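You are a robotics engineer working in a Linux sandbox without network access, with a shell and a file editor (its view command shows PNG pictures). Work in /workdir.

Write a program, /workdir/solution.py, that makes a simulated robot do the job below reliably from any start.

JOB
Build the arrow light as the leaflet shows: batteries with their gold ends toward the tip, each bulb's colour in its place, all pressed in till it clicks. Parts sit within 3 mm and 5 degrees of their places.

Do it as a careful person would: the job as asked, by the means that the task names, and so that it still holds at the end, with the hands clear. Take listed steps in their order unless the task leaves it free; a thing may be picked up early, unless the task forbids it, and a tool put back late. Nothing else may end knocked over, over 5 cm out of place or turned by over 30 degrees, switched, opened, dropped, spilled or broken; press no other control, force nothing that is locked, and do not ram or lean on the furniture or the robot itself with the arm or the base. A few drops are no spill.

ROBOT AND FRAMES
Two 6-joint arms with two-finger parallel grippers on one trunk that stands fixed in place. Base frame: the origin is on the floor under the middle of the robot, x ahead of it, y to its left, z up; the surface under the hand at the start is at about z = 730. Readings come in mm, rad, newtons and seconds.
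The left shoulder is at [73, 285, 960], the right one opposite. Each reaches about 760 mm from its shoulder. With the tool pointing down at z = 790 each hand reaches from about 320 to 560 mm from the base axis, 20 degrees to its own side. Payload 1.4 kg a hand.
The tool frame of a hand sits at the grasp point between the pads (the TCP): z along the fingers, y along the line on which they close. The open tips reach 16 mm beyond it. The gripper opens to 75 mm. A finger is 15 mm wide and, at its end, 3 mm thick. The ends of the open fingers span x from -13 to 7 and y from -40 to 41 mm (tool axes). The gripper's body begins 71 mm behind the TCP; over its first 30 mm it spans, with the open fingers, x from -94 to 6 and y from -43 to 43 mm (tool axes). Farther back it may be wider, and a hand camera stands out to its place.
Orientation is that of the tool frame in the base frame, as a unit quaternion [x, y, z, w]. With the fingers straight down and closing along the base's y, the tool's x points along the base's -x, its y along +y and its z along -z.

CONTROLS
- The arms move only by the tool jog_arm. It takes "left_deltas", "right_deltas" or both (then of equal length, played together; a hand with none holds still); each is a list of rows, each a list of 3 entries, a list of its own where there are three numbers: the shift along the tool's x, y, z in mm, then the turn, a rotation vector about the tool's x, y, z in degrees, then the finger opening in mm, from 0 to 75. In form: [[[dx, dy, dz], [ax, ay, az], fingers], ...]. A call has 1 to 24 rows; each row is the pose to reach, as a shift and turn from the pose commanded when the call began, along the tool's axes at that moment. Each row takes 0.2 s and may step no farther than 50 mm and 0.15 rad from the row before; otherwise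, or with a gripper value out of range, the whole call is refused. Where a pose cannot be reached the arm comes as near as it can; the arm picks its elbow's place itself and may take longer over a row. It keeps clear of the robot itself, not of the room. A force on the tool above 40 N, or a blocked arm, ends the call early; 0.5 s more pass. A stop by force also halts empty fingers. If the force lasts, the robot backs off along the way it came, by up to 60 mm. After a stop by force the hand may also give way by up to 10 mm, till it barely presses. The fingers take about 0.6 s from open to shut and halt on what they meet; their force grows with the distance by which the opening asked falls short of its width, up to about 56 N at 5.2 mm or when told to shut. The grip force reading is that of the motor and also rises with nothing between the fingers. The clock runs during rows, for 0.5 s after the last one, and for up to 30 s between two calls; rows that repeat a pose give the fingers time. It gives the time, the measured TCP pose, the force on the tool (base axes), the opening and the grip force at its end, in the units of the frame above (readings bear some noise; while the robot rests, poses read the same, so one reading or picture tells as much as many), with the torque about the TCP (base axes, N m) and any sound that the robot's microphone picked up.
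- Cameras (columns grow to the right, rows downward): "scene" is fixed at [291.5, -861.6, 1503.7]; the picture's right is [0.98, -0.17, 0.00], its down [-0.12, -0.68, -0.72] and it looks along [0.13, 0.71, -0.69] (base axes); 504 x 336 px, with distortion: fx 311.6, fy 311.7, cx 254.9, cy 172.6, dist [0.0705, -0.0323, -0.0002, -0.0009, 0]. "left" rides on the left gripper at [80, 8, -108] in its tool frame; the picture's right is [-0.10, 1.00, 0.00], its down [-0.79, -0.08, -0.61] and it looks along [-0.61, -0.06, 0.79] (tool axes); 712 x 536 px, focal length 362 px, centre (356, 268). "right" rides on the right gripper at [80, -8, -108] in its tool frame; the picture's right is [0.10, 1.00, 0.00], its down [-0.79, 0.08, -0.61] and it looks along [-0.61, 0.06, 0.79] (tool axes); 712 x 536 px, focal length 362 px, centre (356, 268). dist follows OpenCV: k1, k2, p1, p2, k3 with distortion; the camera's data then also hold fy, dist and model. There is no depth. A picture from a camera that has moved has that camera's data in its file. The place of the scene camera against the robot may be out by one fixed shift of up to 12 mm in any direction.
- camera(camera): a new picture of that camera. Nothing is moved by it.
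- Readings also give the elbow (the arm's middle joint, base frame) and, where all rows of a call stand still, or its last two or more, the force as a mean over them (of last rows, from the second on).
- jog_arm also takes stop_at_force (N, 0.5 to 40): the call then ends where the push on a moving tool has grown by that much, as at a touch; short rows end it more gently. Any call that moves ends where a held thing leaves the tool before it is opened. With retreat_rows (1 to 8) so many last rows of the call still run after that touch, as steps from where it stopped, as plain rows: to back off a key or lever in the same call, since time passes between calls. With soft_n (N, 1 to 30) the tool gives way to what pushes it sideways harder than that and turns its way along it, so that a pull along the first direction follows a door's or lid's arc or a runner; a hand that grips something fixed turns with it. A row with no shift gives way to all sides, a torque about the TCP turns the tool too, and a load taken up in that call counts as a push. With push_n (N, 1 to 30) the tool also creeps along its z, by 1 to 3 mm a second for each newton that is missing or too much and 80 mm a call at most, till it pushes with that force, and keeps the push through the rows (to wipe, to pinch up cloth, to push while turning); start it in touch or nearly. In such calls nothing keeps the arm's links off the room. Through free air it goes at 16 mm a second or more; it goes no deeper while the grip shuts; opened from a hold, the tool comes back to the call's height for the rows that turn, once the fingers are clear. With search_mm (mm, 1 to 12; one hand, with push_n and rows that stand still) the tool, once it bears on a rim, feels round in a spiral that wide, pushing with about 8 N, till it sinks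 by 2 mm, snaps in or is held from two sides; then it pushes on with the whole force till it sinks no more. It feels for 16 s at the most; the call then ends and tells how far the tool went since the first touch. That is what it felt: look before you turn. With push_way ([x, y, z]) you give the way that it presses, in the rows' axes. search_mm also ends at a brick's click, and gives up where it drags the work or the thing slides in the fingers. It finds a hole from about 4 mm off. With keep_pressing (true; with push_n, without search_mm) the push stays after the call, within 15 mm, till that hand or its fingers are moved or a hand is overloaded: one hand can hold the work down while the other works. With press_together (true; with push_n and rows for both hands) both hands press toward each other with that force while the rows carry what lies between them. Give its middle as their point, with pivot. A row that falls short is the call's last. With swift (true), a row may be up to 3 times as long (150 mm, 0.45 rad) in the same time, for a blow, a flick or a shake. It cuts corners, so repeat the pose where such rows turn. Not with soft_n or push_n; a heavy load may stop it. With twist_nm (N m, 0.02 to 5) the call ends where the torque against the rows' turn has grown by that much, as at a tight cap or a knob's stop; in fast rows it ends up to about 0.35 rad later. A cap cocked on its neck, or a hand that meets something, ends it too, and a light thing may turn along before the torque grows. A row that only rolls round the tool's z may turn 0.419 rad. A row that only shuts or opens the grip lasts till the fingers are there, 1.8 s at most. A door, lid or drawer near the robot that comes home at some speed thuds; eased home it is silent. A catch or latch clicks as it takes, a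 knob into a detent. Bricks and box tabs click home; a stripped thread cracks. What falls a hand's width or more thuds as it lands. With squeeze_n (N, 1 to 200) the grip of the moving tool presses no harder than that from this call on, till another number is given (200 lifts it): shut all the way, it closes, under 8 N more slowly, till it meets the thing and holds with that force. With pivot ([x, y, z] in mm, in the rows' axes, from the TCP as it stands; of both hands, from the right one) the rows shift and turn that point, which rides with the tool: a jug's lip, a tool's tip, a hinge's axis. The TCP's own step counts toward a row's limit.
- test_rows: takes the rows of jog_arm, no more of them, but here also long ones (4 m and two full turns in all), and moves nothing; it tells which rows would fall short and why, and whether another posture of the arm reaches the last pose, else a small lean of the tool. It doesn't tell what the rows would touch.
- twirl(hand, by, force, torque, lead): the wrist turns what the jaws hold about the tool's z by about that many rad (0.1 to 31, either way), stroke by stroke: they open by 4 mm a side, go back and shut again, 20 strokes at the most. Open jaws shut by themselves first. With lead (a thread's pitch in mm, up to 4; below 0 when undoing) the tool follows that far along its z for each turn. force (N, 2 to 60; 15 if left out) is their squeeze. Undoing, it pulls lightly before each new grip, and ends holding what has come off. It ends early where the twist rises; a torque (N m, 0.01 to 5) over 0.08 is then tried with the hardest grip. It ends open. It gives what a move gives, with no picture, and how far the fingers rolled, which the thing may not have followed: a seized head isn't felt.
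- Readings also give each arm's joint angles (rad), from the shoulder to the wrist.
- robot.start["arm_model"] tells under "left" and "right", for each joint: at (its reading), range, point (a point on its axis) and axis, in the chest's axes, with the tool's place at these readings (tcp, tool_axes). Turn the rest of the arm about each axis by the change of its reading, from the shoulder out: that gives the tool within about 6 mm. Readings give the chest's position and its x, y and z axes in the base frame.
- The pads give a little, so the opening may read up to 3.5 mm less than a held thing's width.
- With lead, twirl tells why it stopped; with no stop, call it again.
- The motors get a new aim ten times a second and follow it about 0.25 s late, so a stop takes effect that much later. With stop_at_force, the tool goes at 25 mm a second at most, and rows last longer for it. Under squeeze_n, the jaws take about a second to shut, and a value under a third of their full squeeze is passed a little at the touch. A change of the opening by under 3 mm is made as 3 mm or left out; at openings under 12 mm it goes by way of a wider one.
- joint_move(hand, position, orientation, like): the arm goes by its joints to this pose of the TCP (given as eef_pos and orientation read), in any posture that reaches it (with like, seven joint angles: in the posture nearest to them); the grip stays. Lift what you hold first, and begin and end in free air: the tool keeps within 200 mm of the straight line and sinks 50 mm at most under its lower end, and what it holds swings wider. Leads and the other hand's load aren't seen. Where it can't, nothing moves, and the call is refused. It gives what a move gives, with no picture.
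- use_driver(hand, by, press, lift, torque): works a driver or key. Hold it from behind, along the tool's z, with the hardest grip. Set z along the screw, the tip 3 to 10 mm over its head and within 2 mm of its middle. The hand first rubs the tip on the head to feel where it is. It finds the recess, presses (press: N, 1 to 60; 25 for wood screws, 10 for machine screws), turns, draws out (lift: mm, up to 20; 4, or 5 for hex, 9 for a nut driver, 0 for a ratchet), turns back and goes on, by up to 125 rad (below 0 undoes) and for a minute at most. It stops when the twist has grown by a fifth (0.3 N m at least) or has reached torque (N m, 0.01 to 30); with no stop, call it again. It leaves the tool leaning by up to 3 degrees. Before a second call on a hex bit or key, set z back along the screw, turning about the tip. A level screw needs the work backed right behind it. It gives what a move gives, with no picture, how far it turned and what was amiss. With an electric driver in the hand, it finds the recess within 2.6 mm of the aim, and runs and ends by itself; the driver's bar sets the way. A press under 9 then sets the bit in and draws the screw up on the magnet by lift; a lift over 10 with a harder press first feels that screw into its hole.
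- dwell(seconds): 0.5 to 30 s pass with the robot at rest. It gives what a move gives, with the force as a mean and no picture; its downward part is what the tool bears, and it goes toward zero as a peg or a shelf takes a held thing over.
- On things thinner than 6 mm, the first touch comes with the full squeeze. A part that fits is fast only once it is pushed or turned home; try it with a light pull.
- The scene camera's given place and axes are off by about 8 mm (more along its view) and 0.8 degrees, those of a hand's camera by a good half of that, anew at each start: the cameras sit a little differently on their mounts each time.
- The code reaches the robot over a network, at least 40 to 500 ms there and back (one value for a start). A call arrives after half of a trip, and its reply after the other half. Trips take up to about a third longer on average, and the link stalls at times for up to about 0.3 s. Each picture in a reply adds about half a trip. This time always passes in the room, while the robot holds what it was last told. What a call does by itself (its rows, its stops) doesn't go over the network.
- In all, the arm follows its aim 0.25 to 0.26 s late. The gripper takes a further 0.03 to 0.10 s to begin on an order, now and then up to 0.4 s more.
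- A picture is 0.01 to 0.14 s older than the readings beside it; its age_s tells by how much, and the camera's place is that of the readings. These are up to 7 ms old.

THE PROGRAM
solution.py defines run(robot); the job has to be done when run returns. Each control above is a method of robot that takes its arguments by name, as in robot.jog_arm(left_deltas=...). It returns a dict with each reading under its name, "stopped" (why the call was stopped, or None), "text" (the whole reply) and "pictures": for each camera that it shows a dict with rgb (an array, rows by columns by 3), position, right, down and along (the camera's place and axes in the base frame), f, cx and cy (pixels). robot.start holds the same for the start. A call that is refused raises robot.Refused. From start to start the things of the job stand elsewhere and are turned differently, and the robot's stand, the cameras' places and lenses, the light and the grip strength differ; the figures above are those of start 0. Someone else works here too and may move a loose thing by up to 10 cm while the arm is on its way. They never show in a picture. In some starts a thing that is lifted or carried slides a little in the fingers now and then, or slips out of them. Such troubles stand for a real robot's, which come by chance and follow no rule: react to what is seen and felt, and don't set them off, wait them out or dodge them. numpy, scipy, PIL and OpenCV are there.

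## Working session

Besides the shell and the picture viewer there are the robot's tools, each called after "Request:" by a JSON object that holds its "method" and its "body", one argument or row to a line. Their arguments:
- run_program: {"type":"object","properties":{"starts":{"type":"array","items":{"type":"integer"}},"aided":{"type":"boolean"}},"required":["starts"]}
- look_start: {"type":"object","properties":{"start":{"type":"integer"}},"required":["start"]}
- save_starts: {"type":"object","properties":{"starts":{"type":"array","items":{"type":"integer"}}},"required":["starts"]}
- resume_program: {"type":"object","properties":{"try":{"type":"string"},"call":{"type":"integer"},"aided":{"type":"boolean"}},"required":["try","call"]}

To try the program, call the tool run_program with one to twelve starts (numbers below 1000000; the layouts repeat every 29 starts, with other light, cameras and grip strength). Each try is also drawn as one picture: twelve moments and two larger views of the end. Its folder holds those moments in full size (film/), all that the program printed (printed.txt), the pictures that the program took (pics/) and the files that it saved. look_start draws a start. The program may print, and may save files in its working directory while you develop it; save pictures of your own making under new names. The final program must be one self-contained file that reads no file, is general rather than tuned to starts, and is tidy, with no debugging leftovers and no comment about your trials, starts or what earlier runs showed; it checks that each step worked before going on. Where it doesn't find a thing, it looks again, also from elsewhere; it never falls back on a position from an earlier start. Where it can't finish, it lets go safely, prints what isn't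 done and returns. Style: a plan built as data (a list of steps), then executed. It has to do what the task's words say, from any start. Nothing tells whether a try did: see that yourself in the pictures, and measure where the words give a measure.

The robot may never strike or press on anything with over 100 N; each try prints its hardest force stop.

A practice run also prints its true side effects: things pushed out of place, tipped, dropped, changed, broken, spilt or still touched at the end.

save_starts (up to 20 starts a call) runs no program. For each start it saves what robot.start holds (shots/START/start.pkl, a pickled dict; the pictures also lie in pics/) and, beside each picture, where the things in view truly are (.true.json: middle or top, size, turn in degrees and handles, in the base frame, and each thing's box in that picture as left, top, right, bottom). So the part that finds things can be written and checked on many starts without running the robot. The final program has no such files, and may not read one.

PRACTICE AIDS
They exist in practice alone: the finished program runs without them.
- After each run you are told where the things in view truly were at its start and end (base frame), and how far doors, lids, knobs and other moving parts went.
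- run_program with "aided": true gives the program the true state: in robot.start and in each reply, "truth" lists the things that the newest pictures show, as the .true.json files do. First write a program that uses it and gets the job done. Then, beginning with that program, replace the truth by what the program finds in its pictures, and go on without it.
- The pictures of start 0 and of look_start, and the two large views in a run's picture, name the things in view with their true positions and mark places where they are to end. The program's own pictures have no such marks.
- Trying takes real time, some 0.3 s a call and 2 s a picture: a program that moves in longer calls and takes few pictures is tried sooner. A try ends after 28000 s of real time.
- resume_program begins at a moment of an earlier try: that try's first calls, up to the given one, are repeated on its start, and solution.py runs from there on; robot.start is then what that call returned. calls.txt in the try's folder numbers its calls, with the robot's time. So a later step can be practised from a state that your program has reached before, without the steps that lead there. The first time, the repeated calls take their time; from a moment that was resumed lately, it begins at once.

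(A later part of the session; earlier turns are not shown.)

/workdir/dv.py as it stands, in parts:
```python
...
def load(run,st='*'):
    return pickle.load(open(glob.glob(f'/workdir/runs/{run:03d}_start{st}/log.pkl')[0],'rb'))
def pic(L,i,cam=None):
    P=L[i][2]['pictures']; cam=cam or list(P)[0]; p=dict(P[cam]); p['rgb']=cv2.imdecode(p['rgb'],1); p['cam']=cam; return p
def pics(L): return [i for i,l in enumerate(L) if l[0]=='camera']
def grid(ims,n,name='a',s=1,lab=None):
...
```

```bash
cd /workdir && cat src/cal.py src/see.py
```

```text
# ---------------------------------------------------------------- self-calibration

TABLE = 730.
MOUNT = {'left': pose(rotm(np.radians([-28.45, -31.35, 91.75])), [79.4, 7.9, -108.2]),
         'right': pose(rotm(np.radians([-30.56, -27.71, 81.07])), [79.7, -7.9, -106.8])}
FINGER_BACK = [(6.3, 15.5), (-4.5, 15.5), (-9.9, 10), (-14.3, 5), (-18.3, 0), (-23.5, -8), (-28.5, -18), (-31.8, -28), (-36, -40)]
FINGER_THICK = [(2.85, 14), (4.4, 5), (6.1, -5), (7.5, -12), (10.6, -20), (13.9, -28), (17.5, -36)]


def finger_shape(opening):
    shape = Shape()
    for s in (-1, 1):
        y = s * opening / 2
        for a, b in zip(FINGER_BACK[:6], FINGER_BACK[1:]):
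            shape.line((a[0], y, a[1]), (b[0], y, b[1]), (0, -s, 0), GREY, 1.5)
        for a, b in zip(FINGER_THICK[:5], FINGER_THICK[1:]):
            shape.line((6.3, y + s * a[0], a[1]), (6.3, y + s * b[0], b[1]), (0, s, 0), GREY, 1.5)
        shape.line((6.3, y + s * .6, 15.1), (6.3, y + s * 2.2, 15.1), (0, 0, 1), GREY, .4)
    return shape


def finger_mask(view, mount, opening, margin):
    """True where the picture is free of the gripper."""
    mask = np.ones(view.mask.shape, np.uint8)
    polygons = [[(8, y, -60) for y in (-75, 75)] + [(8, y, -104) for y in (75, -75)]]
    for s in (-1, 1):
        y = s * opening / 2
        outer = [(6.3, y + s * t, z) for t, z in [(2.5, 15.5)] + FINGER_THICK + [(26, -50), (30, -62)]]
        polygons.append(outer + [(-45, y, -62)] + [(x, y, z) for x, z in FINGER_BACK[::-1]])
        polygons.append(outer + [(6.3, y, -62), (6.3, y, 15.5)])
    for polygon in polygons:
        cv2.fillPoly(mask, [np.round(view.pixels(apply(inv(mount), polygon))).astype(np.int32)], 0)
    mask[470:] = 0
    return cv2.erode(mask, cv2.getStructuringElement(cv2.MORPH_ELLIPSE, (2 * margin + 1,) * 2)) > 0


class Calibration:
    """A Kalman filter over each arm's errors and the places of the large flat things.

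    An arm has fixed joint offsets, a slack that renews itself as the arm travels, an error of its
    camera's mount and a shift of its base. A thing has a turn about the vertical and a place."""

    SLACK = np.radians([.2, .15, .2, .3, .25, .25])
    SIZE = 51

    def __init__(self):
        self.at = {'left': 0, 'right': 21, 'case': 42, 'face': 45, 'board': 48}
        arm = np.r_[np.radians([.7, .7, .7, 3., 1.5, 2.5]), self.SLACK, np.radians([.35] * 3), 3.5, 3.5, 6., 2.5, 2., 2.]
        self.x, self.P = np.zeros(self.SIZE), np.diag(np.r_[arm, arm, np.ones(9)] ** 2)
        self.lever = {hand: fk(hand, ik(hand, pose(down(), [400, 300 * s, 800])), True)[1][:3] for hand, s in SIDE.items()}
        self.height, self.last = {}, {}

    def errors(self, hand, x=None):
        return (self.x if x is None else x)[self.at[hand]:self.at[hand] + 21]

    def offset(self, hand, x=None):
        return self.errors(hand, x)[:6] + self.errors(hand, x)[6:12]

    def shift(self, hand, x=None):
        """The readings are about right in place for a hand straight ahead, whatever the offsets."""
        return pose(np.eye(3), self.errors(hand, x)[18:] - self.lever[hand] @ self.errors(hand, x)[:6])

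    def mount(self, hand, x=None):
        return nudge(MOUNT[hand], self.errors(hand, x)[12:18])

    def tool(self, hand, q, x=None):
        return self.shift(hand, x) @ fk(hand, q + self.offset(hand, x))

    def camera(self, hand, q, x=None):
        return self.tool(hand, q, x) @ self.mount(hand, x)

    def thing(self, name, x=None):
        x, i = self.x if x is None else x, self.at[name]
        return pose(rotm([0, 0, x[i]]), [x[i + 1], x[i + 2], self.height[name]])

    def place(self, name, T, turn=10., shift=30.):
        """Starts a thing's estimate anew."""
        s = slice(self.at[name], self.at[name] + 3)
        self.height[name] = T[2, 3]
        self.x[s] = np.arctan2(T[1, 0], T[0, 0]), T[0, 3], T[1, 3]
        self.P[s], self.P[:, s] = 0, 0
        self.P[s, s] = np.diag([np.radians(turn), shift, shift]) ** 2

    def loosen(self, name, turn, shift):
        """Allows that the thing was nudged."""
        s = slice(self.at[name], self.at[name] + 3)
        self.P[s, s] += np.diag([np.radians(turn), shift, shift]) ** 2

    def travel(self, hand, q):
        s = slice(self.at[hand] + 6, self.at[hand] + 12)
        keep = .95 * np.exp(-np.linalg.norm(q - self.last.get(hand, q)) / .7)
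        self.last[hand] = q
        self.x[s] *= keep
        self.P[s] *= keep
        self.P[:, s] *= keep
        self.P[s, s] += np.diag(self.SLACK ** 2) * (1 - keep ** 2)

    def linear(self, model, hand, name, x):
        T, J = model(x), np.zeros((6, self.SIZE))
        used = list(range(self.at[hand], self.at[hand] + 21)) + (list(range(self.at[name], self.at[name] + 3)) if name else [])
        for i in used:
            J[:, i] = gap(T, model(x + 1e-5 * np.eye(self.SIZE)[i])) / 1e-5
        return T, J

    def learn(self, model, hand, name, seen, told, gate=np.inf):
        """Takes in that model(x) was seen as seen, with the inverse covariance told."""
        noise = np.linalg.inv(told + spread(30, 200)) * 4 + np.linalg.inv(spread(.03, .1))
        x = self.x
        for _ in range(3):
            T, J = self.linear(model, hand, name, x)
            miss = gap(T, seen) + J @ (x - self.x)
            S = J @ self.P @ J.T + noise
            gain = np.linalg.solve(S, J @ self.P).T
            x = self.x + gain @ miss
        surprise = miss @ np.linalg.solve(S, miss)
        if surprise > gate:
            return False
        self.x, self.P = x, self.P - gain @ S @ gain.T
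        self.P = (self.P + self.P.T) / 2
        return True

    def sighting(self, hand, q, name):
        return lambda x: inv(self.camera(hand, q, x)) @ self.thing(name, x)

    def doubt(self, hand, q, T, turn, shift):
        """The inverse covariance with which a camera expects a thing that lies flat somewhere near T."""
        J = self.linear(lambda x: inv(self.camera(hand, q, x)) @ T, hand, None, self.x)[1]
        return np.linalg.inv(J @ self.P @ J.T + np.linalg.inv(spread([.1, .1, turn], [shift, shift, .3])))
# ---------------------------------------------------------------- finding the large things

LARGE = {  # shape, height of its underside, outline, height and colours of that outline
    'case': (case_shape(), TABLE, ARROW, CASE_RIM, ('dim', 'dark')),
    'face': (face_shape(), TABLE + 21, ARROW, FACE_RIM, ('teal',)),
    'board': (board_shape(), TABLE, oblong((0, 0), 145, 110), BOARD_TOP, ('wood',))}
CLOSED = closed_shape()
GRID = np.stack(np.meshgrid(np.arange(110, 860, 5.), np.arange(-860, 860, 5.), indexing='ij'), -1)


def table_colour(pictures):
    """The commonest plain, light colour in the upper part of the pictures."""
    px = np.vstack([p['rgb'][:300:6, ::6].reshape(-1, 3) for p in pictures]).astype(float) + 1
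    px = px[(px[:, 2] > .97 * px[:, 0]) & (px[:, 2] < 1.35 * px[:, 0]) & (px[:, 2] < 1.3 * px[:, 1])]
    return np.median(px[px[:, 1] > .6 * np.percentile(px[:, 1], 80)], axis=0)


def from_above(view, image, z):
    """The image laid on the level z over GRID; zero where it shows nothing."""
    X = apply(inv(view.camera), np.dstack([GRID, np.full(GRID.shape[:2], z)]))
    px = np.where((X[..., 2:] > 60) & (X[..., 2:] < 750), view.pixels(X), -9).astype(np.float32)
    return cv2.remap((image * view.mask).astype(np.float32), px[..., 0], px[..., 1], cv2.INTER_LINEAR)


def outline_matches(view, outline, z, colour):
    """The turns and places at which the outline best covers that colour."""
    same, other = from_above(view, view.colour(colour), z), from_above(view, ~view.colour(colour), z)
    if same.sum() < 300:
        return []
    i, j = np.nonzero(cv2.blur(same, (15, 15)) > min(.3, cv2.blur(same, (15, 15)).max() / 2))
    crop = np.s_[max(i.min() - 20, 0):i.max() + 20, max(j.min() - 20, 0):j.max() + 20]
    found = []
    for yaw in range(0, 360, 6):
        inside = np.zeros((81, 81), np.float32)
        corners = outline @ rz(yaw)[:2, :2].T / 5 + 40
        cv2.fillPoly(inside, [np.round(corners[:, ::-1] * 16).astype(np.int32)], 1, shift=4)
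        around = cv2.dilate(inside, np.ones((9, 9), np.uint8)) - inside
        score = sum(cv2.filter2D(image[crop], -1, kernel / inside.sum(), borderType=cv2.BORDER_CONSTANT)
                    for image, kernel in ((same, inside - 1.5 * around), (other, -.4 * inside)))
        found.append((score.max(), yaw, GRID[crop][np.unravel_index(score.argmax(), score.shape)]))
    best = []
    for score, yaw, at in sorted(found, key=lambda f: -f[0]):
        if score > .2 and all(abs((yaw - b[0] + 180) % 360 - 180) > 25 for b in best):
            best.append((yaw, at))
    return best[:3]


def coarse(view, colour):
    """The view with nothing but that colour's patches, their holes filled."""
    patches = cv2.morphologyEx(view.colour(colour).astype(np.uint8), cv2.MORPH_CLOSE, np.ones((5, 5), np.uint8))
    cv2.drawContours(patches, cv2.findContours(patches, cv2.RETR_EXTERNAL, cv2.CHAIN_APPROX_SIMPLE)[0], -1, 1, -1)
    plain = copy.copy(view)
    plain.im = cv2.GaussianBlur(np.dstack([patches * np.float32(170)] * 3), (0, 0), 1.5)
    plain.mask = cv2.erode(view.mask.astype(np.uint8), np.ones((13, 13), np.uint8)) > 0
    return plain


def settle(view, shape, T, doubt, enough=.85):
    """Fits a large thing near T, also from shifted guesses if it does not fit well at once."""
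    best = fit([(view, view.camera)], shape, T, doubt, (8, 6, 5, 4, 3, 3, 2, 2))
    for shift in 3.5 * np.vstack([np.eye(3), -np.eye(3)]):
        if best[1] > enough or best[1] < .25:
            break
        again = fit([(view, view.camera)], shape, nudge(best[0], np.r_[0, 0, 0, shift]), doubt, (5, 5, 4, 3, 3, 2, 2))
        best = max(best, again, key=lambda f: f[1])
    return best


class Sight:
    """Keeps the calibration and the places of the large things up to date from the hands' pictures."""

    def __init__(self):
        self.cal, self.white, self.large = Calibration(), {}, dict(LARGE)

    def learn_fingers(self, hand, shots):
        """Finds the camera's place on the hand from where it sees the fingertips."""
        pictures = [shot[0] for shot in shots]
        self.white[hand] = table_colour(pictures)
        view = View(dict(pictures[0], rgb=np.percentile([p['rgb'] for p in pictures], 80, axis=0)), self.white[hand])
        fingers = finger_shape(np.median([shot[2] for shot in shots]))
        fits = [fit([(view, np.eye(4))], fingers, inv(nudge(MOUNT[hand], np.r_[0, 0, 0, x, y, 0])), spread(.2, 6),
                    (10, 10, 7, 5, 3, 3, 2, 2)) for x, y in itertools.product((-5, 0, 5), repeat=2)]
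        T, share, _, told = max(fits, key=lambda f: f[2])
        if share > .7:
            self.cal.learn(lambda x: inv(self.cal.mount(hand, x)), hand, None, T, told)
        return share > .7

    def view(self, hand, shot):
        picture, q, width = shot
        self.cal.travel(hand, q)
        view = View(picture, self.white[hand])
        view.hand, view.q, view.found = hand, q, set()
        view.mask = finger_mask(view, self.cal.mount(hand), width, 4)
        self.aim(view)
        return view

    def aim(self, view):
        view.camera = self.cal.camera(view.hand, view.q)
        view.tool = view.camera @ inv(self.cal.mount(view.hand))

    def accept(self, view, name, found):
        T, share, hits, told = found
        if share < .68 or hits < 70:
            return False
        model, seen = self.cal.sighting(view.hand, view.q, name), inv(view.camera) @ T
        if name not in self.cal.height or not self.cal.learn(model, view.hand, name, seen, told, 30):
            if hits < 130:
                return False
            before = copy.deepcopy(self.cal.__dict__)
            self.cal.place(name, pose(T[:3, :3], [*T[:2, 3], self.large[name][1]]))
            if not self.cal.learn(model, view.hand, name, seen, told, 30):
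                self.cal.__dict__ = before
                return False
        view.found.add(name)
        self.aim(view)
        return True

    def track(self, view, name):
        """Follows a large thing from where it was; where it is not, searches the view for it."""
        shape, z, outline, height, colours = self.large[name]
        if name in self.cal.height:
            T = self.cal.thing(name)
            if len(shape.samples(view, inv(view.camera) @ T)[0]) < 90:
                return False
            if self.accept(view, name, settle(view, shape, T, self.cal.doubt(view.hand, view.q, T, 2, 4))):
                return True
        for colour in colours:
            for yaw, at in outline_matches(view, outline, z + .7 * height, colour):
                T = pose(rz(yaw), [*at, z])
                doubt = self.cal.doubt(view.hand, view.q, T, 10, 30)
                for seen, model, reaches in ((coarse(view, colour), Slab(outline, height), (30, 30, 20, 20, 12, 8, 5, 5)),
                                             (view, shape, (14, 14, 10, 10))):
                    guess = fit([(seen, view.camera)], model, T, doubt, reaches)[0]
                    if self.accept(view, name, settle(view, shape, guess, doubt)):
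                        return True
        return False

    def survey(self, hand, shots, names):
        """Learns from a round of pictures; gives them as views."""
        self.learn_fingers(hand, shots)
        views = [self.view(hand, shot) for shot in shots]
        for _ in range(2):
            for view in views:
                self.cal.travel(hand, view.q)
                self.aim(view)
                for name in names:
                    self.track(view, name)
        return views
```

```bash
cd /workdir && cat src/parts.py src/plan.py src/dev.py ex.py exp6.py; cat dv.py; cat truth.py; cat t6.py
```

```text
# ---------------------------------------------------------------- finding the small parts

class Part:
    """A loose part. Bulbs, batteries and the knob have z along their axis, toward the globe's top,
    the gold end and the lid; a bulb's origin is the middle of its globe."""

    def __init__(self, kind, T, score=0.):
        self.kind, self.T, self.score = kind, T, score

    @property
    def place(self):
        return self.T[:3, 3]


def filled(mask, size):
    mask = cv2.morphologyEx(mask.astype(np.uint8), cv2.MORPH_CLOSE, cv2.getStructuringElement(cv2.MORPH_ELLIPSE, (size, size)))
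    return cv2.drawContours(mask, cv2.findContours(mask, cv2.RETR_EXTERNAL, cv2.CHAIN_APPROX_SIMPLE)[0], -1, 1, -1)


def on_table(X):
    return 150 < X[0] < 830 and abs(X[1]) < 760 and TABLE - 6 < X[2] < TABLE + 90


def spots(view, mask, radius, level):
    """The middles, at that level, of the patches that are about twice radius thick."""
    depth, found = cv2.distanceTransform(np.pad(mask, 1), cv2.DIST_L2, 5)[1:-1, 1:-1], []
    rows, cols = np.nonzero((depth >= cv2.dilate(depth, np.ones((7, 7), np.uint8))) & (depth > 2.5))
    for i in np.argsort(-depth[rows, cols])[:150]:
        X = view.on_level([cols[i], rows[i]], level)
        away = apply(inv(view.camera), X)[2]
        size = depth[rows[i], cols[i]] * away / view.f / radius
        if on_table(X) and away < 560 and .55 < size < 1.7 and all(np.linalg.norm(X - Y) > 1.4 * radius for Y in found):
            found.append(X)
    return found


def share_of(view, mask, where):
    where = where & view.mask
    return mask[where].mean() if where.any() else 0.


def judge(view, kind, T):
    """How much speaks for that part at T, and the share of its edges that the picture shows."""
    shape = SHAPES[kind]
    seen = evidence([(view, view.camera)], shape, T)[0]
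    if len(seen) < 14:
        return -99., 0.
    score, share = (seen - .4).sum(), seen.mean()
    if kind != 'plaque':
        patch = shape.patch(view, inv(view.camera) @ T)
        if kind == 'battery':
            wanted = [(patch == 1, view.colour('gold') | view.colour('yellow'), .15), (patch == 2, view.colour('navy'), .4)]
        else:
            wanted = [(patch == 1, view.colour('dim' if kind == 'knob' else kind), .35)]
        for where, mask, least in wanted:
            if (where & view.mask).sum() > 25 and share_of(view, mask, where) < least:
                return -99., 0.
        if kind in COLOUR_CHANNEL:
            stem = (patch == 2) & view.mask
            score -= .25 * np.sqrt(stem.sum()) * share_of(view, view.colour('wood') | view.colour(kind), stem)
    return score, share


def best_guess(view, kind, guesses, doubt, keep=4):
    """The best of the guessed poses after fitting, as a Part, or None."""
    sights, shape = [(view, view.camera)], SHAPES[kind]
    if len(guesses) > keep:
        guesses = sorted(guesses, key=lambda T: -(evidence(sights, shape, T, 4)[0] - .4).sum())[:keep]
    best = None
    for T in guesses:
        T = fit(sights, shape, T, doubt(T), (7, 5, 4, 3, 2, 2))[0]
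        score, share = judge(view, kind, T)
        if share > .45 and on_table(T[:3, 3]) and (best is None or score > best.score):
            best = Part(kind, T, score)
    return best


def lying_doubt(turn, tilt, shift, rise):
    """The doubt about a pose, given about and along the base's axes."""
    def doubt(T):
        R = np.kron(np.eye(2), T[:3, :3])
        return R.T @ spread([tilt, tilt, turn], [shift, shift, rise]) @ R
    return doubt


def find_bulbs(view, kind, wanted):
    ball = Body([(lathe([(13.3 * np.sin(a), 13.3 * np.cos(a)) for a in np.linspace(.1, 3.04, 12)], 24), COLOUR_CHANNEL[kind], 1)])
    for X in filter(wanted, spots(view, filled(view.colour(kind), 5), 13, TABLE + 22)):
        X = fit([(view, view.camera)], ball, pose(p=X), spread(.1, [12, 12, 9]), (12, 12, 8, 6, 4, 4))[0][:3, 3]
        doubt, best = lying_doubt(15, 6, 6, 4), []
        for level, turns in ((np.clip(X[2], TABLE + 13, TABLE + 50), [ry(0)]),
                             (np.clip(X[2], TABLE + 13, TABLE + 50), [rz(a) @ ry(t) for a in range(0, 360, 12) for t in (75, 94)])):
            at = view.on_level(view.sees(X), level)
            best.append(best_guess(view, kind, [pose(R, at) for R in turns], doubt, 6))
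        yield max(filter(None, best), key=lambda p: p.score, default=None)


def find_batteries(view, wanted):
    count, labels = cv2.connectedComponents(filled(view.colour('navy'), 3))
    done = set()
    for X in filter(wanted, spots(view, filled(view.colour('navy'), 3), 7, TABLE + 13)):
        rows, cols = np.nonzero(labels == labels[tuple(np.round(view.sees(X)).astype(int)[::-1])])
        near = view.on_level(np.c_[cols, rows], TABLE + 13)
        near = near[np.linalg.norm(near - X, axis=1) < 40]
        if tuple(near.mean(0).round()) not in done:
            done.add(tuple(near.mean(0).round()))
            anchors = [view.on_level(view.sees(near.mean(0)), TABLE + z) for z in (8, 17)] + [X]
            guesses = [nudge(pose(rz(a) @ ry(t), at), [0, 0, 0, 0, 0, 7.5]) for at in anchors for a in range(0, 360, 12) for t in (75, 90, 105)]
            yield best_guess(view, 'battery', guesses, lying_doubt(12, 6, 8, 4), 8)


def find_plaque(view, wanted, others):
    text = view.colour('pink')
    for part in others:
        if part.kind == 'red':
            text = text & (cv2.dilate(SHAPES['red'].patch(view, inv(view.camera) @ part.T), np.ones((7, 7), np.uint8)) == 0)
    rows, cols = np.nonzero(text & (cv2.blur(view.colour('white') * np.float32(1), (15, 15)) > .08))
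    points = view.on_level(np.c_[cols, rows], TABLE + 20)[:, :2]
    points = points[(points[:, 0] > 150) & (points[:, 0] < 830) & (np.abs(points[:, 1]) < 760)]
    cells = np.zeros((180, 400), np.uint8)
    index = tuple(((points - [130, -800]) // 4).astype(int).T)
    cells[index] = 1
    count, labels = cv2.connectedComponents(cv2.dilate(cells, np.ones((3, 3), np.uint8)))
    for k in range(1, count):
        letters = points[labels[index] == k]
        if len(letters) < 40 or not wanted([*letters.mean(0), TABLE]):
            continue
        way = np.linalg.eigh(np.cov(letters.T))[1][:, 1]
        along = (letters - letters.mean(0)) @ way
        length = np.ptp(along)
        if 28 < length < 95:
            middle = view.sees([*(letters.mean(0) + way * (along.max() + along.min()) / 2), TABLE + 20])
            yaw = np.degrees(np.arctan2(way[1], way[0]))
            slides = [0] if length > 62 else np.arange(-1, 1.01, .25) * (72 - length) / 2
            guesses = [nudge(pose(rz(yaw + a) @ rx(t), view.on_level(middle, TABLE + z)), [0, 0, 0, s, 0, -7])
                       for a in (0, 180) for t in (-18, 0, 18) for z in (14, 19, 24) for s in slides]
            yield best_guess(view, 'plaque', guesses, lying_doubt(5, 8, 6, 4), 8)


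def find_knob(view, wanted):
    for X in filter(wanted, spots(view, filled(view.colour('dark'), 3), 11.5, TABLE + 17)):
        turns = [ry(0), ry(180)] + [rz(a) @ ry(90) for a in range(0, 360, 20)]
        levels = [view.on_level(view.sees(X), TABLE + z) for z in (10, 19)]
        best = [best_guess(view, 'knob', [pose(R, at) for R in group for at in levels], lying_doubt(15, 2, 6, 2))
                for group in (turns[:1], turns[2:])]
        yield max(filter(None, best), key=lambda p: p.score, default=None)


def find_parts(view, kinds, wanted=lambda X: True):
    """The parts of these kinds that the view shows at the wanted places, the plainest first."""
    parts = [part for kind in COLOUR_CHANNEL if kind in kinds for part in find_bulbs(view, kind, wanted) if part]
    parts += find_batteries(view, wanted) if 'battery' in kinds else []
    parts += find_plaque(view, wanted, list(filter(None, parts))) if 'plaque' in kinds else []
    parts += find_knob(view, wanted) if 'knob' in kinds else []
    return distinct(filter(None, parts))


def distinct(parts):
    kept = []
    for part in sorted(parts, key=lambda p: -p.score):
        if all(np.linalg.norm(part.place - other.place) > (11 if part.kind == 'battery' else 19) for other in kept):
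            kept.append(part)
    return kept
# ---------------------------------------------------------------- planning grasps

def box_faces(low, high, step):
    axes = [np.linspace(a, b, int((b - a) / step) + 2) for a, b in zip(low, high)]
    P = np.stack(np.meshgrid(*axes), -1).reshape(-1, 3)
    return P[((P == low) | (P == high)).any(1)]


def finger_points():
    """Points on one finger, whose inner face is at y = 0."""
    back, thick = np.array(FINGER_BACK + [(-45, -62)])[:0:-1], np.array(FINGER_THICK + [(30, -62)])[::-1]
    return np.array([(x, y, z) for z in (15.5, 13, 10, 6, 2, -3, -8, -14, -20, -28, -36, -44, -52, -60)
                     for x in np.linspace(np.interp(z, back[:, 1], back[:, 0]), 6.3, 5)
                     for y in (0, np.interp(z, thick[:, 1], thick[:, 0]))])


FINGER = finger_points()
PALM = np.vstack([box_faces((-97, -52, -130), (10, 52, -68), 14), box_faces((-20, -68, -100), (10, 68, -62), 14),
                  box_faces((70, -32, -125), (104, 32, -86), 14), HAND[HAND[:, 2] < 0]])


def hand_points(opening):
    finger = FINGER + [0, opening / 2, 0]
    return np.vstack([finger, finger * [1, -1, 1], PALM])


class Ground:
    """The heights of all that lies on the table."""

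    CELL, CORNER, MARGINS = 1.5, np.array([60., -900.]), (0, 1.5, 3, 4.5, 6, 9)

    def __init__(self, things):
        heights = np.full((600, 1200), TABLE, np.float32)
        blocks = [apply(T, block) for shape, T in things for block in shape.blocks]
        for X in sorted(blocks, key=lambda X: X[:, 2].max()):
            cells = np.round((X[:, :2] - self.CORNER)[:, ::-1] / self.CELL * 8).astype(np.int32)
            cv2.fillConvexPoly(heights, cv2.convexHull(cells), float(X[:, 2].max()), shift=3)
        sizes = [2 * round(margin / self.CELL) + 1 for margin in self.MARGINS]
        self.layers = np.array([cv2.dilate(heights, cv2.getStructuringElement(cv2.MORPH_ELLIPSE, (n, n))) for n in sizes])

    def heights(self, X):
        i = np.clip(np.round((X[:, :2] - self.CORNER) / self.CELL).astype(int), 0, [599, 1199])
        return self.layers[:, i[:, 0], i[:, 1]]

    def room(self, X):
        """How far the points may stray sideways and still be above everything; -1 if they are not."""
        free = (X[:, 2] > self.heights(X)).all(1).sum()
        return self.MARGINS[free - 1] if free else -1
import pickle
class Log:
    """Development wrapper that records every call."""
    def __init__(s, robot):
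        s.r = robot; s.start = robot.start; s.Refused = robot.Refused; s.log = [('start', {}, s.strip(robot.start))]; s.n = 0; s.truth = robot.start.get('truth')
    def strip(s, r):
        r = dict(r); r['pictures'] = {c: dict(p, rgb=cv2.imencode('.png', np.ascontiguousarray(p['rgb']))[1]) for c, p in r.get('pictures', {}).items()}
        return r
    def __getattr__(s, n):
        if n.startswith('__'): raise AttributeError(n)
        def f(**k):
            s.n += 1
            r = getattr(s.r, n)(**k); s.log.append((n, k, s.strip(r))); s.last = r
            for line in r['text'].split('\n'):
                if (':' not in line[:45] and 'allow a turn' not in line and line != 'taken') or any(w in line for w in ('sound', 'click', 'heard', 'thud')): print('   #', s.n, line[:200])
            if r.get('stopped'): print('   #', s.n, 'STOP', r['stopped'][:200])
            return r
        return f
    def note(s, **k):
        s.log.append(('note', k, {}))
    def save(s):
        pickle.dump(s.log, open('log.pkl', 'wb'))
def dump(name, robot, S, arms, **more):
    print('== checkpoint', name, 'call', robot.n)
    pickle.dump(dict(n=robot.n, cal=S.cal.__dict__, white=S.white, closed=S.large['case'][0] is CLOSED, arms={h: {k: v for k, v in a.__dict__.items() if k not in ('robot', 'cal', 'reply')} for h, a in arms.items()}, more=more), open(name + '.pkl', 'wb'))
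def restore(path, robot):
    d = pickle.load(open(path, 'rb')); S = Sight(); S.cal.__dict__ = d['cal']; S.white = d['white']; arms = {}; robot.n = d['n']
    if d['closed']: S.large['case'] = (CLOSED, TABLE, ARROW, 51, ('teal',))
    for h, v in d['arms'].items():
        a = arms[h] = Arm.__new__(Arm); a.burden = None; a.__dict__.update(v, robot=robot, cal=S.cal)
    return S, arms, d['more']
SURVEY = {'left': [(400, 430, 400, -30), (520, 330, 330, 60), (560, 120, 400, -60), (450, 0, 380, 0)],
          'right': [(380, -480, 400, 30), (500, -300, 330, 90), (640, -250, 400, 0), (480, -280, 330, -90), (540, -60, 400, 60), (380, -100, 400, 0)]}
np.set_printoptions(precision=1,suppress=True,linewidth=160)
def survey(robot):
    S=Sight(); arms={h:Arm(robot,h,S.cal) for h in SIDE}
    arms['right'].travel(REST['right'])
    for h,names in (('left',('face','case')),('right',('board','case'))):
        a=arms[h];shots=[]
        for x,y,d,spin in SURVEY[h]:
            a.travel(a.viewpoint([x,y,TABLE],d,spin)); shots.append(a.picture())
        S.survey(h,shots,names)
        if h=='left': a.travel(REST[h])
    return S,arms
def look(S,a,names=('case',)):
    v=S.view(a.hand,a.picture())
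    for n in names: S.track(v,n)
    return v
def tr(robot,word,near=None):
    c=[t for t in robot.last.get('truth',[]) if word in t['name']]
    return c if near is None else min(c,key=lambda t:np.linalg.norm(np.subtract(t['centre'],near)))
def yaw_of(T): return np.degrees(np.arctan2(T[1,0],T[0,0]))
def tool_at(R,X,p): return pose(R,np.asarray(X)-R@p)
def press(a,forces,point=(0,0,15),way=(0,0,-1.),T=None,back=True):
    T=a.pose if T is None else T;p0=T[:3,3];way=np.array(way)
    for f in forces:
        U=pose(T[:3,:3],p0+way*((a.pose[:3,3]-p0)@way));q=a.joints(U,.0)
        sg=np.sign(a.joints(pose(T[:3,:3],U[:3,3]+way*2),0)-q);stop=a.play([q+a.load(way*f,point)+a.sag(q)+.8*LAG*sg]*3)
        print('  press',f,a.pose[:3,3]-p0,a.force,stop)
        if stop: break
    if back: a.play([a.q+a.sag(a.q)]*2)
def run(robot):
    robot=Log(robot)
    try: main(robot)
    finally: robot.save()
def search(a,push,mm,way=(0,0,-1.),rows=2):
    p0=a.pose[:3,3];w=fk(a.hand,a.aim+a.cal.offset(a.hand))[:3,:3].T@way
    r=a.robot.jog_arm(**{a.hand+'_deltas':[[[0,0,0],[0,0,0],float(a.opening)]]*rows},push_n=push,push_way=w.tolist(),**({'search_mm':mm} if mm else {}))
    a.take(r);a.sure=False;a.aim=a.q;print('  search',a.pose[:3,3]-p0,a.force,r['clock']);print([l for l in r['text'].split('\n') if not l.startswith(('left','right','chest','clock'))])
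def az_of(v): return np.degrees(np.arctan2(v[1],v[0]))
def near(S,a,kind,X,names=('case','board')):
    v=look(S,a,names);P=find_parts(v,[kind],lambda Y:np.linalg.norm((Y-X)[:2])<35);p=P[0]
    t=tr(a.robot,kind+' push',X);print('found',v.found,apply(p.T,[0,0,-9]),az_of(p.T[:3,2]).round(),np.degrees(np.arccos(p.T[2,2])).round(),'true',t['centre'],t['yaw'],t['tilt']);return p
def inhand(S,a,kind,G,names=()):
    v=look(S,a,names);Tb,sh,n,_=fit([(v,v.camera)],SHAPES[kind],v.tool@G,spread(8,3));H=inv(v.tool)@Tb
    print('inhand',v.found,H[:3,3],-H[:3,2]*100,'expected',G[:3,3],-G[:3,2]*100,round(sh,2),n);return H
def main(robot):
    S,arms,m=restore('/workdir/runs/020_start0/c11.pkl',robot);cal=S.cal;a=arms['right']
    arms['left'].opening=75;arms['left'].travel(REST['left'])
    kind='yellow';X=np.array([379,-301,743.]);a.opening=38
    a.travel(raised(tool_at(down(30),X,[-2,0,7]),55));p=near(S,a,kind,X)
    T=tool_at(down(az_of(p.T[:3,2])+180),p.place,[-2,0,7]);a.move(raised(T,28),hold=2);a.move(T,8,hold=2);print(a.pose[:3,3]-T[:3,3]);a.grip(0,30,6);print(a.width);G=inv(a.pose)@p.T
    a.move(raised(T,50),hold=2);G=inhand(S,a,kind,G)
    X=np.array([285,-310,744.]);T=tool_at(down(90),X,G[:3,3]);a.travel(raised(T,30));a.move(T,8,hold=2);a.grip(38);a.move(raised(T,40));
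    a.travel(a.viewpoint(X,230));p=near(S,a,kind,X);dump('c12',robot,S,arms,T=p.T)
    T=tool_at(down(az_of(p.T[:3,2]),-38),p.place,[-2,0,6]);a.travel(raised(T,45));p=near(S,a,kind,X)
    T=tool_at(down(az_of(p.T[:3,2]),-38),p.place,[-2,0,6]);a.move(raised(T,26),hold=2);a.move(T,8,hold=2);print(a.pose[:3,3]-T[:3,3],a.force);a.grip(0,200,6);print(a.width);G=inv(a.pose)@p.T
    a.move(raised(T,50),hold=2);G=inhand(S,a,kind,G);print(tr(robot,'yellow push',X))
    def goal():
        C=cal.thing('case');s=-G[:3,2];R=down(yaw_of(C)-90,np.degrees(np.arctan2(s[0],s[2])));R=rotm(np.cross(R@s,[0,0,-1]))@R
        return tool_at(R,apply(C,[-64.5,33,55]),G[:3,3])
    a.travel(raised(goal(),45));G=inhand(S,a,kind,G,('case',));a.move(raised(goal(),26),6,hold=2);G=inhand(S,a,kind,G,('case',))
    print('tip',apply(inv(cal.thing('case'))@a.pose@G,[0,0,-32.5]),tr(robot,'yellow push',goal()[:3,3]),tr(robot,'case'))
    dump('c13',robot,S,arms,G=G)
    T=goal();a.move(raised(T,8),4,hold=2);print('tip',apply(inv(cal.thing('case'))@a.pose@G,[0,0,-32.5]),a.force);G=inhand(S,a,kind,G,('case',));print(tr(robot,'yellow push',goal()[:3,3]))
    dump('c14',robot,S,arms,G=G)
import sys; sys.path.insert(0,'/workdir/src')
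import pickle,cv2,numpy as np,glob
np.set_printoptions(precision=2,suppress=True,linewidth=180)
def load(run,st='*'):
    return pickle.load(open(glob.glob(f'/workdir/runs/{run:03d}_start{st}/log.pkl')[0],'rb'))
def pic(L,i,cam=None):
    P=L[i][2]['pictures']; cam=cam or list(P)[0]; p=dict(P[cam]); p['rgb']=cv2.imdecode(p['rgb'],1); p['cam']=cam; return p
def pics(L): return [i for i,l in enumerate(L) if l[0]=='camera']
def grid(ims,n,name='a',s=1,lab=None):
    ims=[cv2.resize(np.ascontiguousarray(i[...,::-1]),None,fx=s,fy=s,interpolation=cv2.INTER_CUBIC if s>=1 else cv2.INTER_AREA) for i in ims]
    H=max(i.shape[0] for i in ims);W=max(i.shape[1] for i in ims)
    ims=[np.pad(i,((0,H-i.shape[0]),(0,W-i.shape[1]),(0,0))) for i in ims]
    if lab:
        for i,l in zip(ims,lab): cv2.putText(i,str(l),(4,16),0,.55,(255,0,255),2)
    while len(ims)%n: ims.append(ims[0]*0)
    cv2.imwrite(f'/workdir/v/{name}.png',np.vstack([np.hstack(ims[i:i+n]) for i in range(0,len(ims),n)]))
import json,glob
def things(s):
    out=[]
    for c in ('scene','left','right'):
        for t in json.load(open(f'/workdir/shots/{s}/pics/000_{c}.true.json'))['things']:
            if not any(t['name']==o['name'] and t['centre']==o['centre'] for o in out): out.append(t)
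    return out
exec(open('t5.py').read())
import time
from multiprocessing import Pool
def kind(t):
    n=t['name'];return n.split()[0] if 'push-in' in n else 'battery' if 'batt' in n else 'plaque' if 'plaq' in n else 'knob' if 'knob' in n else None
def centre(p): return apply(p.T,[0,0,-9]) if p.kind in COLOUR_CHANNEL else p.place
def job(st):
    S,V,tr=views(st);tr=[t for t in tr if kind(t)];R=[];bad=[];t0=time.time()
    for k,v in enumerate(V):
        P=find_parts(v,SHAPES if v.hand=='right' else ('knob',));used=set()
        for p in P:
            c=[t for t in tr if kind(t)==p.kind];t=min(c,key=lambda t:np.linalg.norm(centre(p)-t['centre']));e=centre(p)-t['centre'];used.add(id(t));d=np.linalg.norm(v.camera[:3,3]-p.place)
            wrong=np.linalg.norm(e)>20;off=np.linalg.norm(e[:2])>7 or (p.kind in('battery','plaque') and abs((np.degrees(np.arctan2(*p.T[1::-1,2 if p.kind=='battery' else 0]))-t['yaw']+180)%360-180)>8)
            R.append((p.kind,'false' if wrong else 'off' if off else 'ok',d,p.score,*e))
            if wrong or off and d<300: bad.append((crop(v,p.place,45,240,SHAPES[p.kind],p.T),f'{st}.{k} {p.kind[:3]} {p.score:.0f} {"F" if wrong else np.linalg.norm(e).round()}'))
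        for t in tr:
            X=np.array(t['centre']);d=np.linalg.norm(v.camera[:3,3]-X)
            if id(t) not in used and (kind(t)=='knob')==(v.hand=='left') and d<450 and v.free(v.sees(ring(24,X[2],8,X[:2]))).all() and apply(inv(v.camera),X)[2]>50:
                R.append((kind(t),'miss',d,0,0,0,0));bad.append((crop(v,X,45,240),f'{st}.{k} {kind(t)[:3]} miss {d:.0f}'))
    return R,bad,time.time()-t0
cv2.setNumThreads(1);O=Pool(2).map(job,(0,2,7,10,12,17,23,26),1);R=sum((o[0] for o in O),[]);bad=sum((o[1] for o in O),[]);print([round(o[2]) for o in O],len(bad))
for k in SHAPES:
    r=[x for x in R if x[0]==k];print(k,{s:sum(x[1]==s for x in r) for s in ('ok','off','false','miss')},'close err',np.std([x[4:] for x in r if x[1]=='ok' and x[2]<260] or [[0,0,0]],0),np.mean([x[4:] for x in r if x[1]=='ok' and x[2]<260] or [[0,0,0]],0),np.percentile([x[3] for x in r if x[1]=='ok'],[2,10,50]))
pickle.dump(bad,open('bad.pkl','wb'));bad=bad[::max(1,len(bad)//48)][:48];grid([b[0] for b in bad],8,'a',1,[b[1] for b in bad])
```

```bash
cd /workdir && cat runs/024_start0/printed.txt; ls runs/024_start0 runs/024_start0/pics; cat t5.py; python3 -c "
from dv import *
L=load(24);I=pics(L);print(I)
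grid([pic(L,i)['rgb'] for i in I],3,'a',.8,I)"
```

```text
found {'case', 'board'} [ 381.8 -300.8  741.7] 76.0 76.0 true [379.0, -301.0, 741.0] -150.0 75
[-0.4 -8.4  3.2]
24.9
inhand set() [ 6.3 -7.1 10.1] [-96.    6.2  27.2] expected [ 6.2 -6.3  9.7] [-96.9   0.9  24.5] 0.15 12
found set() [ 299.7 -298.4  743.1] -50.0 71.0 true [300.0, -300.0, 741.0] 11.0 74
== checkpoint c12 call 183
found set() [ 296.7 -301.3  742. ] -50.0 72.0 true [300.0, -300.0, 741.0] 11.0 74
[-5.1 -2.8  7.3] [-4.2  0.4  9. ]
24.4
inhand set() [-5.3  4.3  9.8] [54.4  9.3 83.4] expected [-5.8  5.5  8.8] [52.1 -0.2 85.4] 0.32 25
{'name': 'yellow push-in bulb', 'centre': [301.0, -306.0, 777.0], 'size': [26.0, 26.0, 47.0], 'yaw': -1.0, 'tilt': 73, 'foot_top_z': [754.0, 799.0]}
inhand {'case'} [-4.7  3.5  8.7] [58.2 12.1 80.4] expected [-5.3  4.3  9.8] [54.4  9.3 83.4] 0.24 19
inhand set() [-4.2  0.2  8.1] [58.4 20.3 78.6] expected [-4.7  3.5  8.7] [58.2 12.1 80.4] 0.58 40
tip [-68.5  64.7  33.8] {'name': 'yellow push-in bulb', 'centre': [346.0, -125.0, 788.0], 'size': [26.0, 26.0, 47.0], 'yaw': 73.0, 'tilt': 7, 'foot_top_z': [762.0, 813.0]} [{'name': 'arrow light case', 'centre': [317.0, -35.0, 754.0], 'size': [285.0, 200.0, 48.0], 'yaw': 146.0, 'tilt': 0, 'foot_top_z': [730.0, 778.0]}]
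== checkpoint c13 call 196
   # 197 STOP stopped in row 9 (right hand): the force on the tool passed its limit at 43 N (the readings are from after the stop); the commanded pose is now the measured one
Traceback (most recent call last):
  File "solution.py", line 1218, in run
    try: main(robot)
         ~~~~^^^^^^^
  File "solution.py", line 1249, in main
    T=goal();a.move(raised(T,8),4,hold=2);print('tip',apply(inv(cal.thing('case'))@a.pose@G,[0,0,-32.5]),a.force);G=inhand(S,a,kind,G,('case',));print(tr(robot,'yellow push',goal()[:3,3]))
             ~~~~~~^^^^^^^^^^^^^^^^^^^^^^
  File "solution.py", line 705, in move
    raise Failed(trouble)
<run_path>.Failed: stopped in row 9 (right hand): the force on the tool passed its limit at 43 N (the readings are from after the stop); the commanded pose is now the measured one
runs/024_start0:
c12.pkl
c13.pkl
calls.txt
film
film.png
log.pkl
pics
printed.txt
solution.py

runs/024_start0/pics:
215_left.json
215_left.png
218_right.json
218_right.png
224_right.json
224_right.png
232_right.json
232_right.png
235_right.json
235_right.png
240_right.json
240_right.png
244_right.json
244_right.png
246_right.json
246_right.png
exec(open('mk.py').read())
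C=pickle.load(open('cal9.pkl','rb'))
def views(st):
    L=load(9,st);S=Sight();S.cal.__dict__=C[st][0];S.white=C[st][1];V=[]
    for i,h,q,cam,tool in C[st][2]:
        v=View(pic(L,i),S.white[h]);v.hand=h;v.q=q;v.camera=cam;v.tool=tool;v.mask=finger_mask(v,S.cal.mount(h),75,4);V.append(v)
    tr=[]
    for l in L:
        for t in l[2].get('truth',[]):
            if not any(t['name']==o['name'] and np.linalg.norm(np.subtract(t['centre'],o['centre']))<6 for o in tr): tr.append(t)
    return S,V,tr
def crop(v,X,half=28,size=300,shape=None,T=None):
    c=v.sees(X);s=size/2/(half*v.f/apply(inv(v.camera),X)[2]);M=np.array([[s,0,size/2-s*c[0]],[0,s,size/2-s*c[1]]])
    im=cv2.warpAffine(u8(v),M,(size,size),flags=cv2.INTER_CUBIC)
    if shape is not None:
        for p in v.sees(apply(T,shape.samples(v,inv(v.camera)@T)[0])): cv2.circle(im,tuple(np.round(M@[*p,1]).astype(int).tolist()),1,(0,255,0),-1)
    return im
[3, 8, 15, 18, 23, 26, 28]
```

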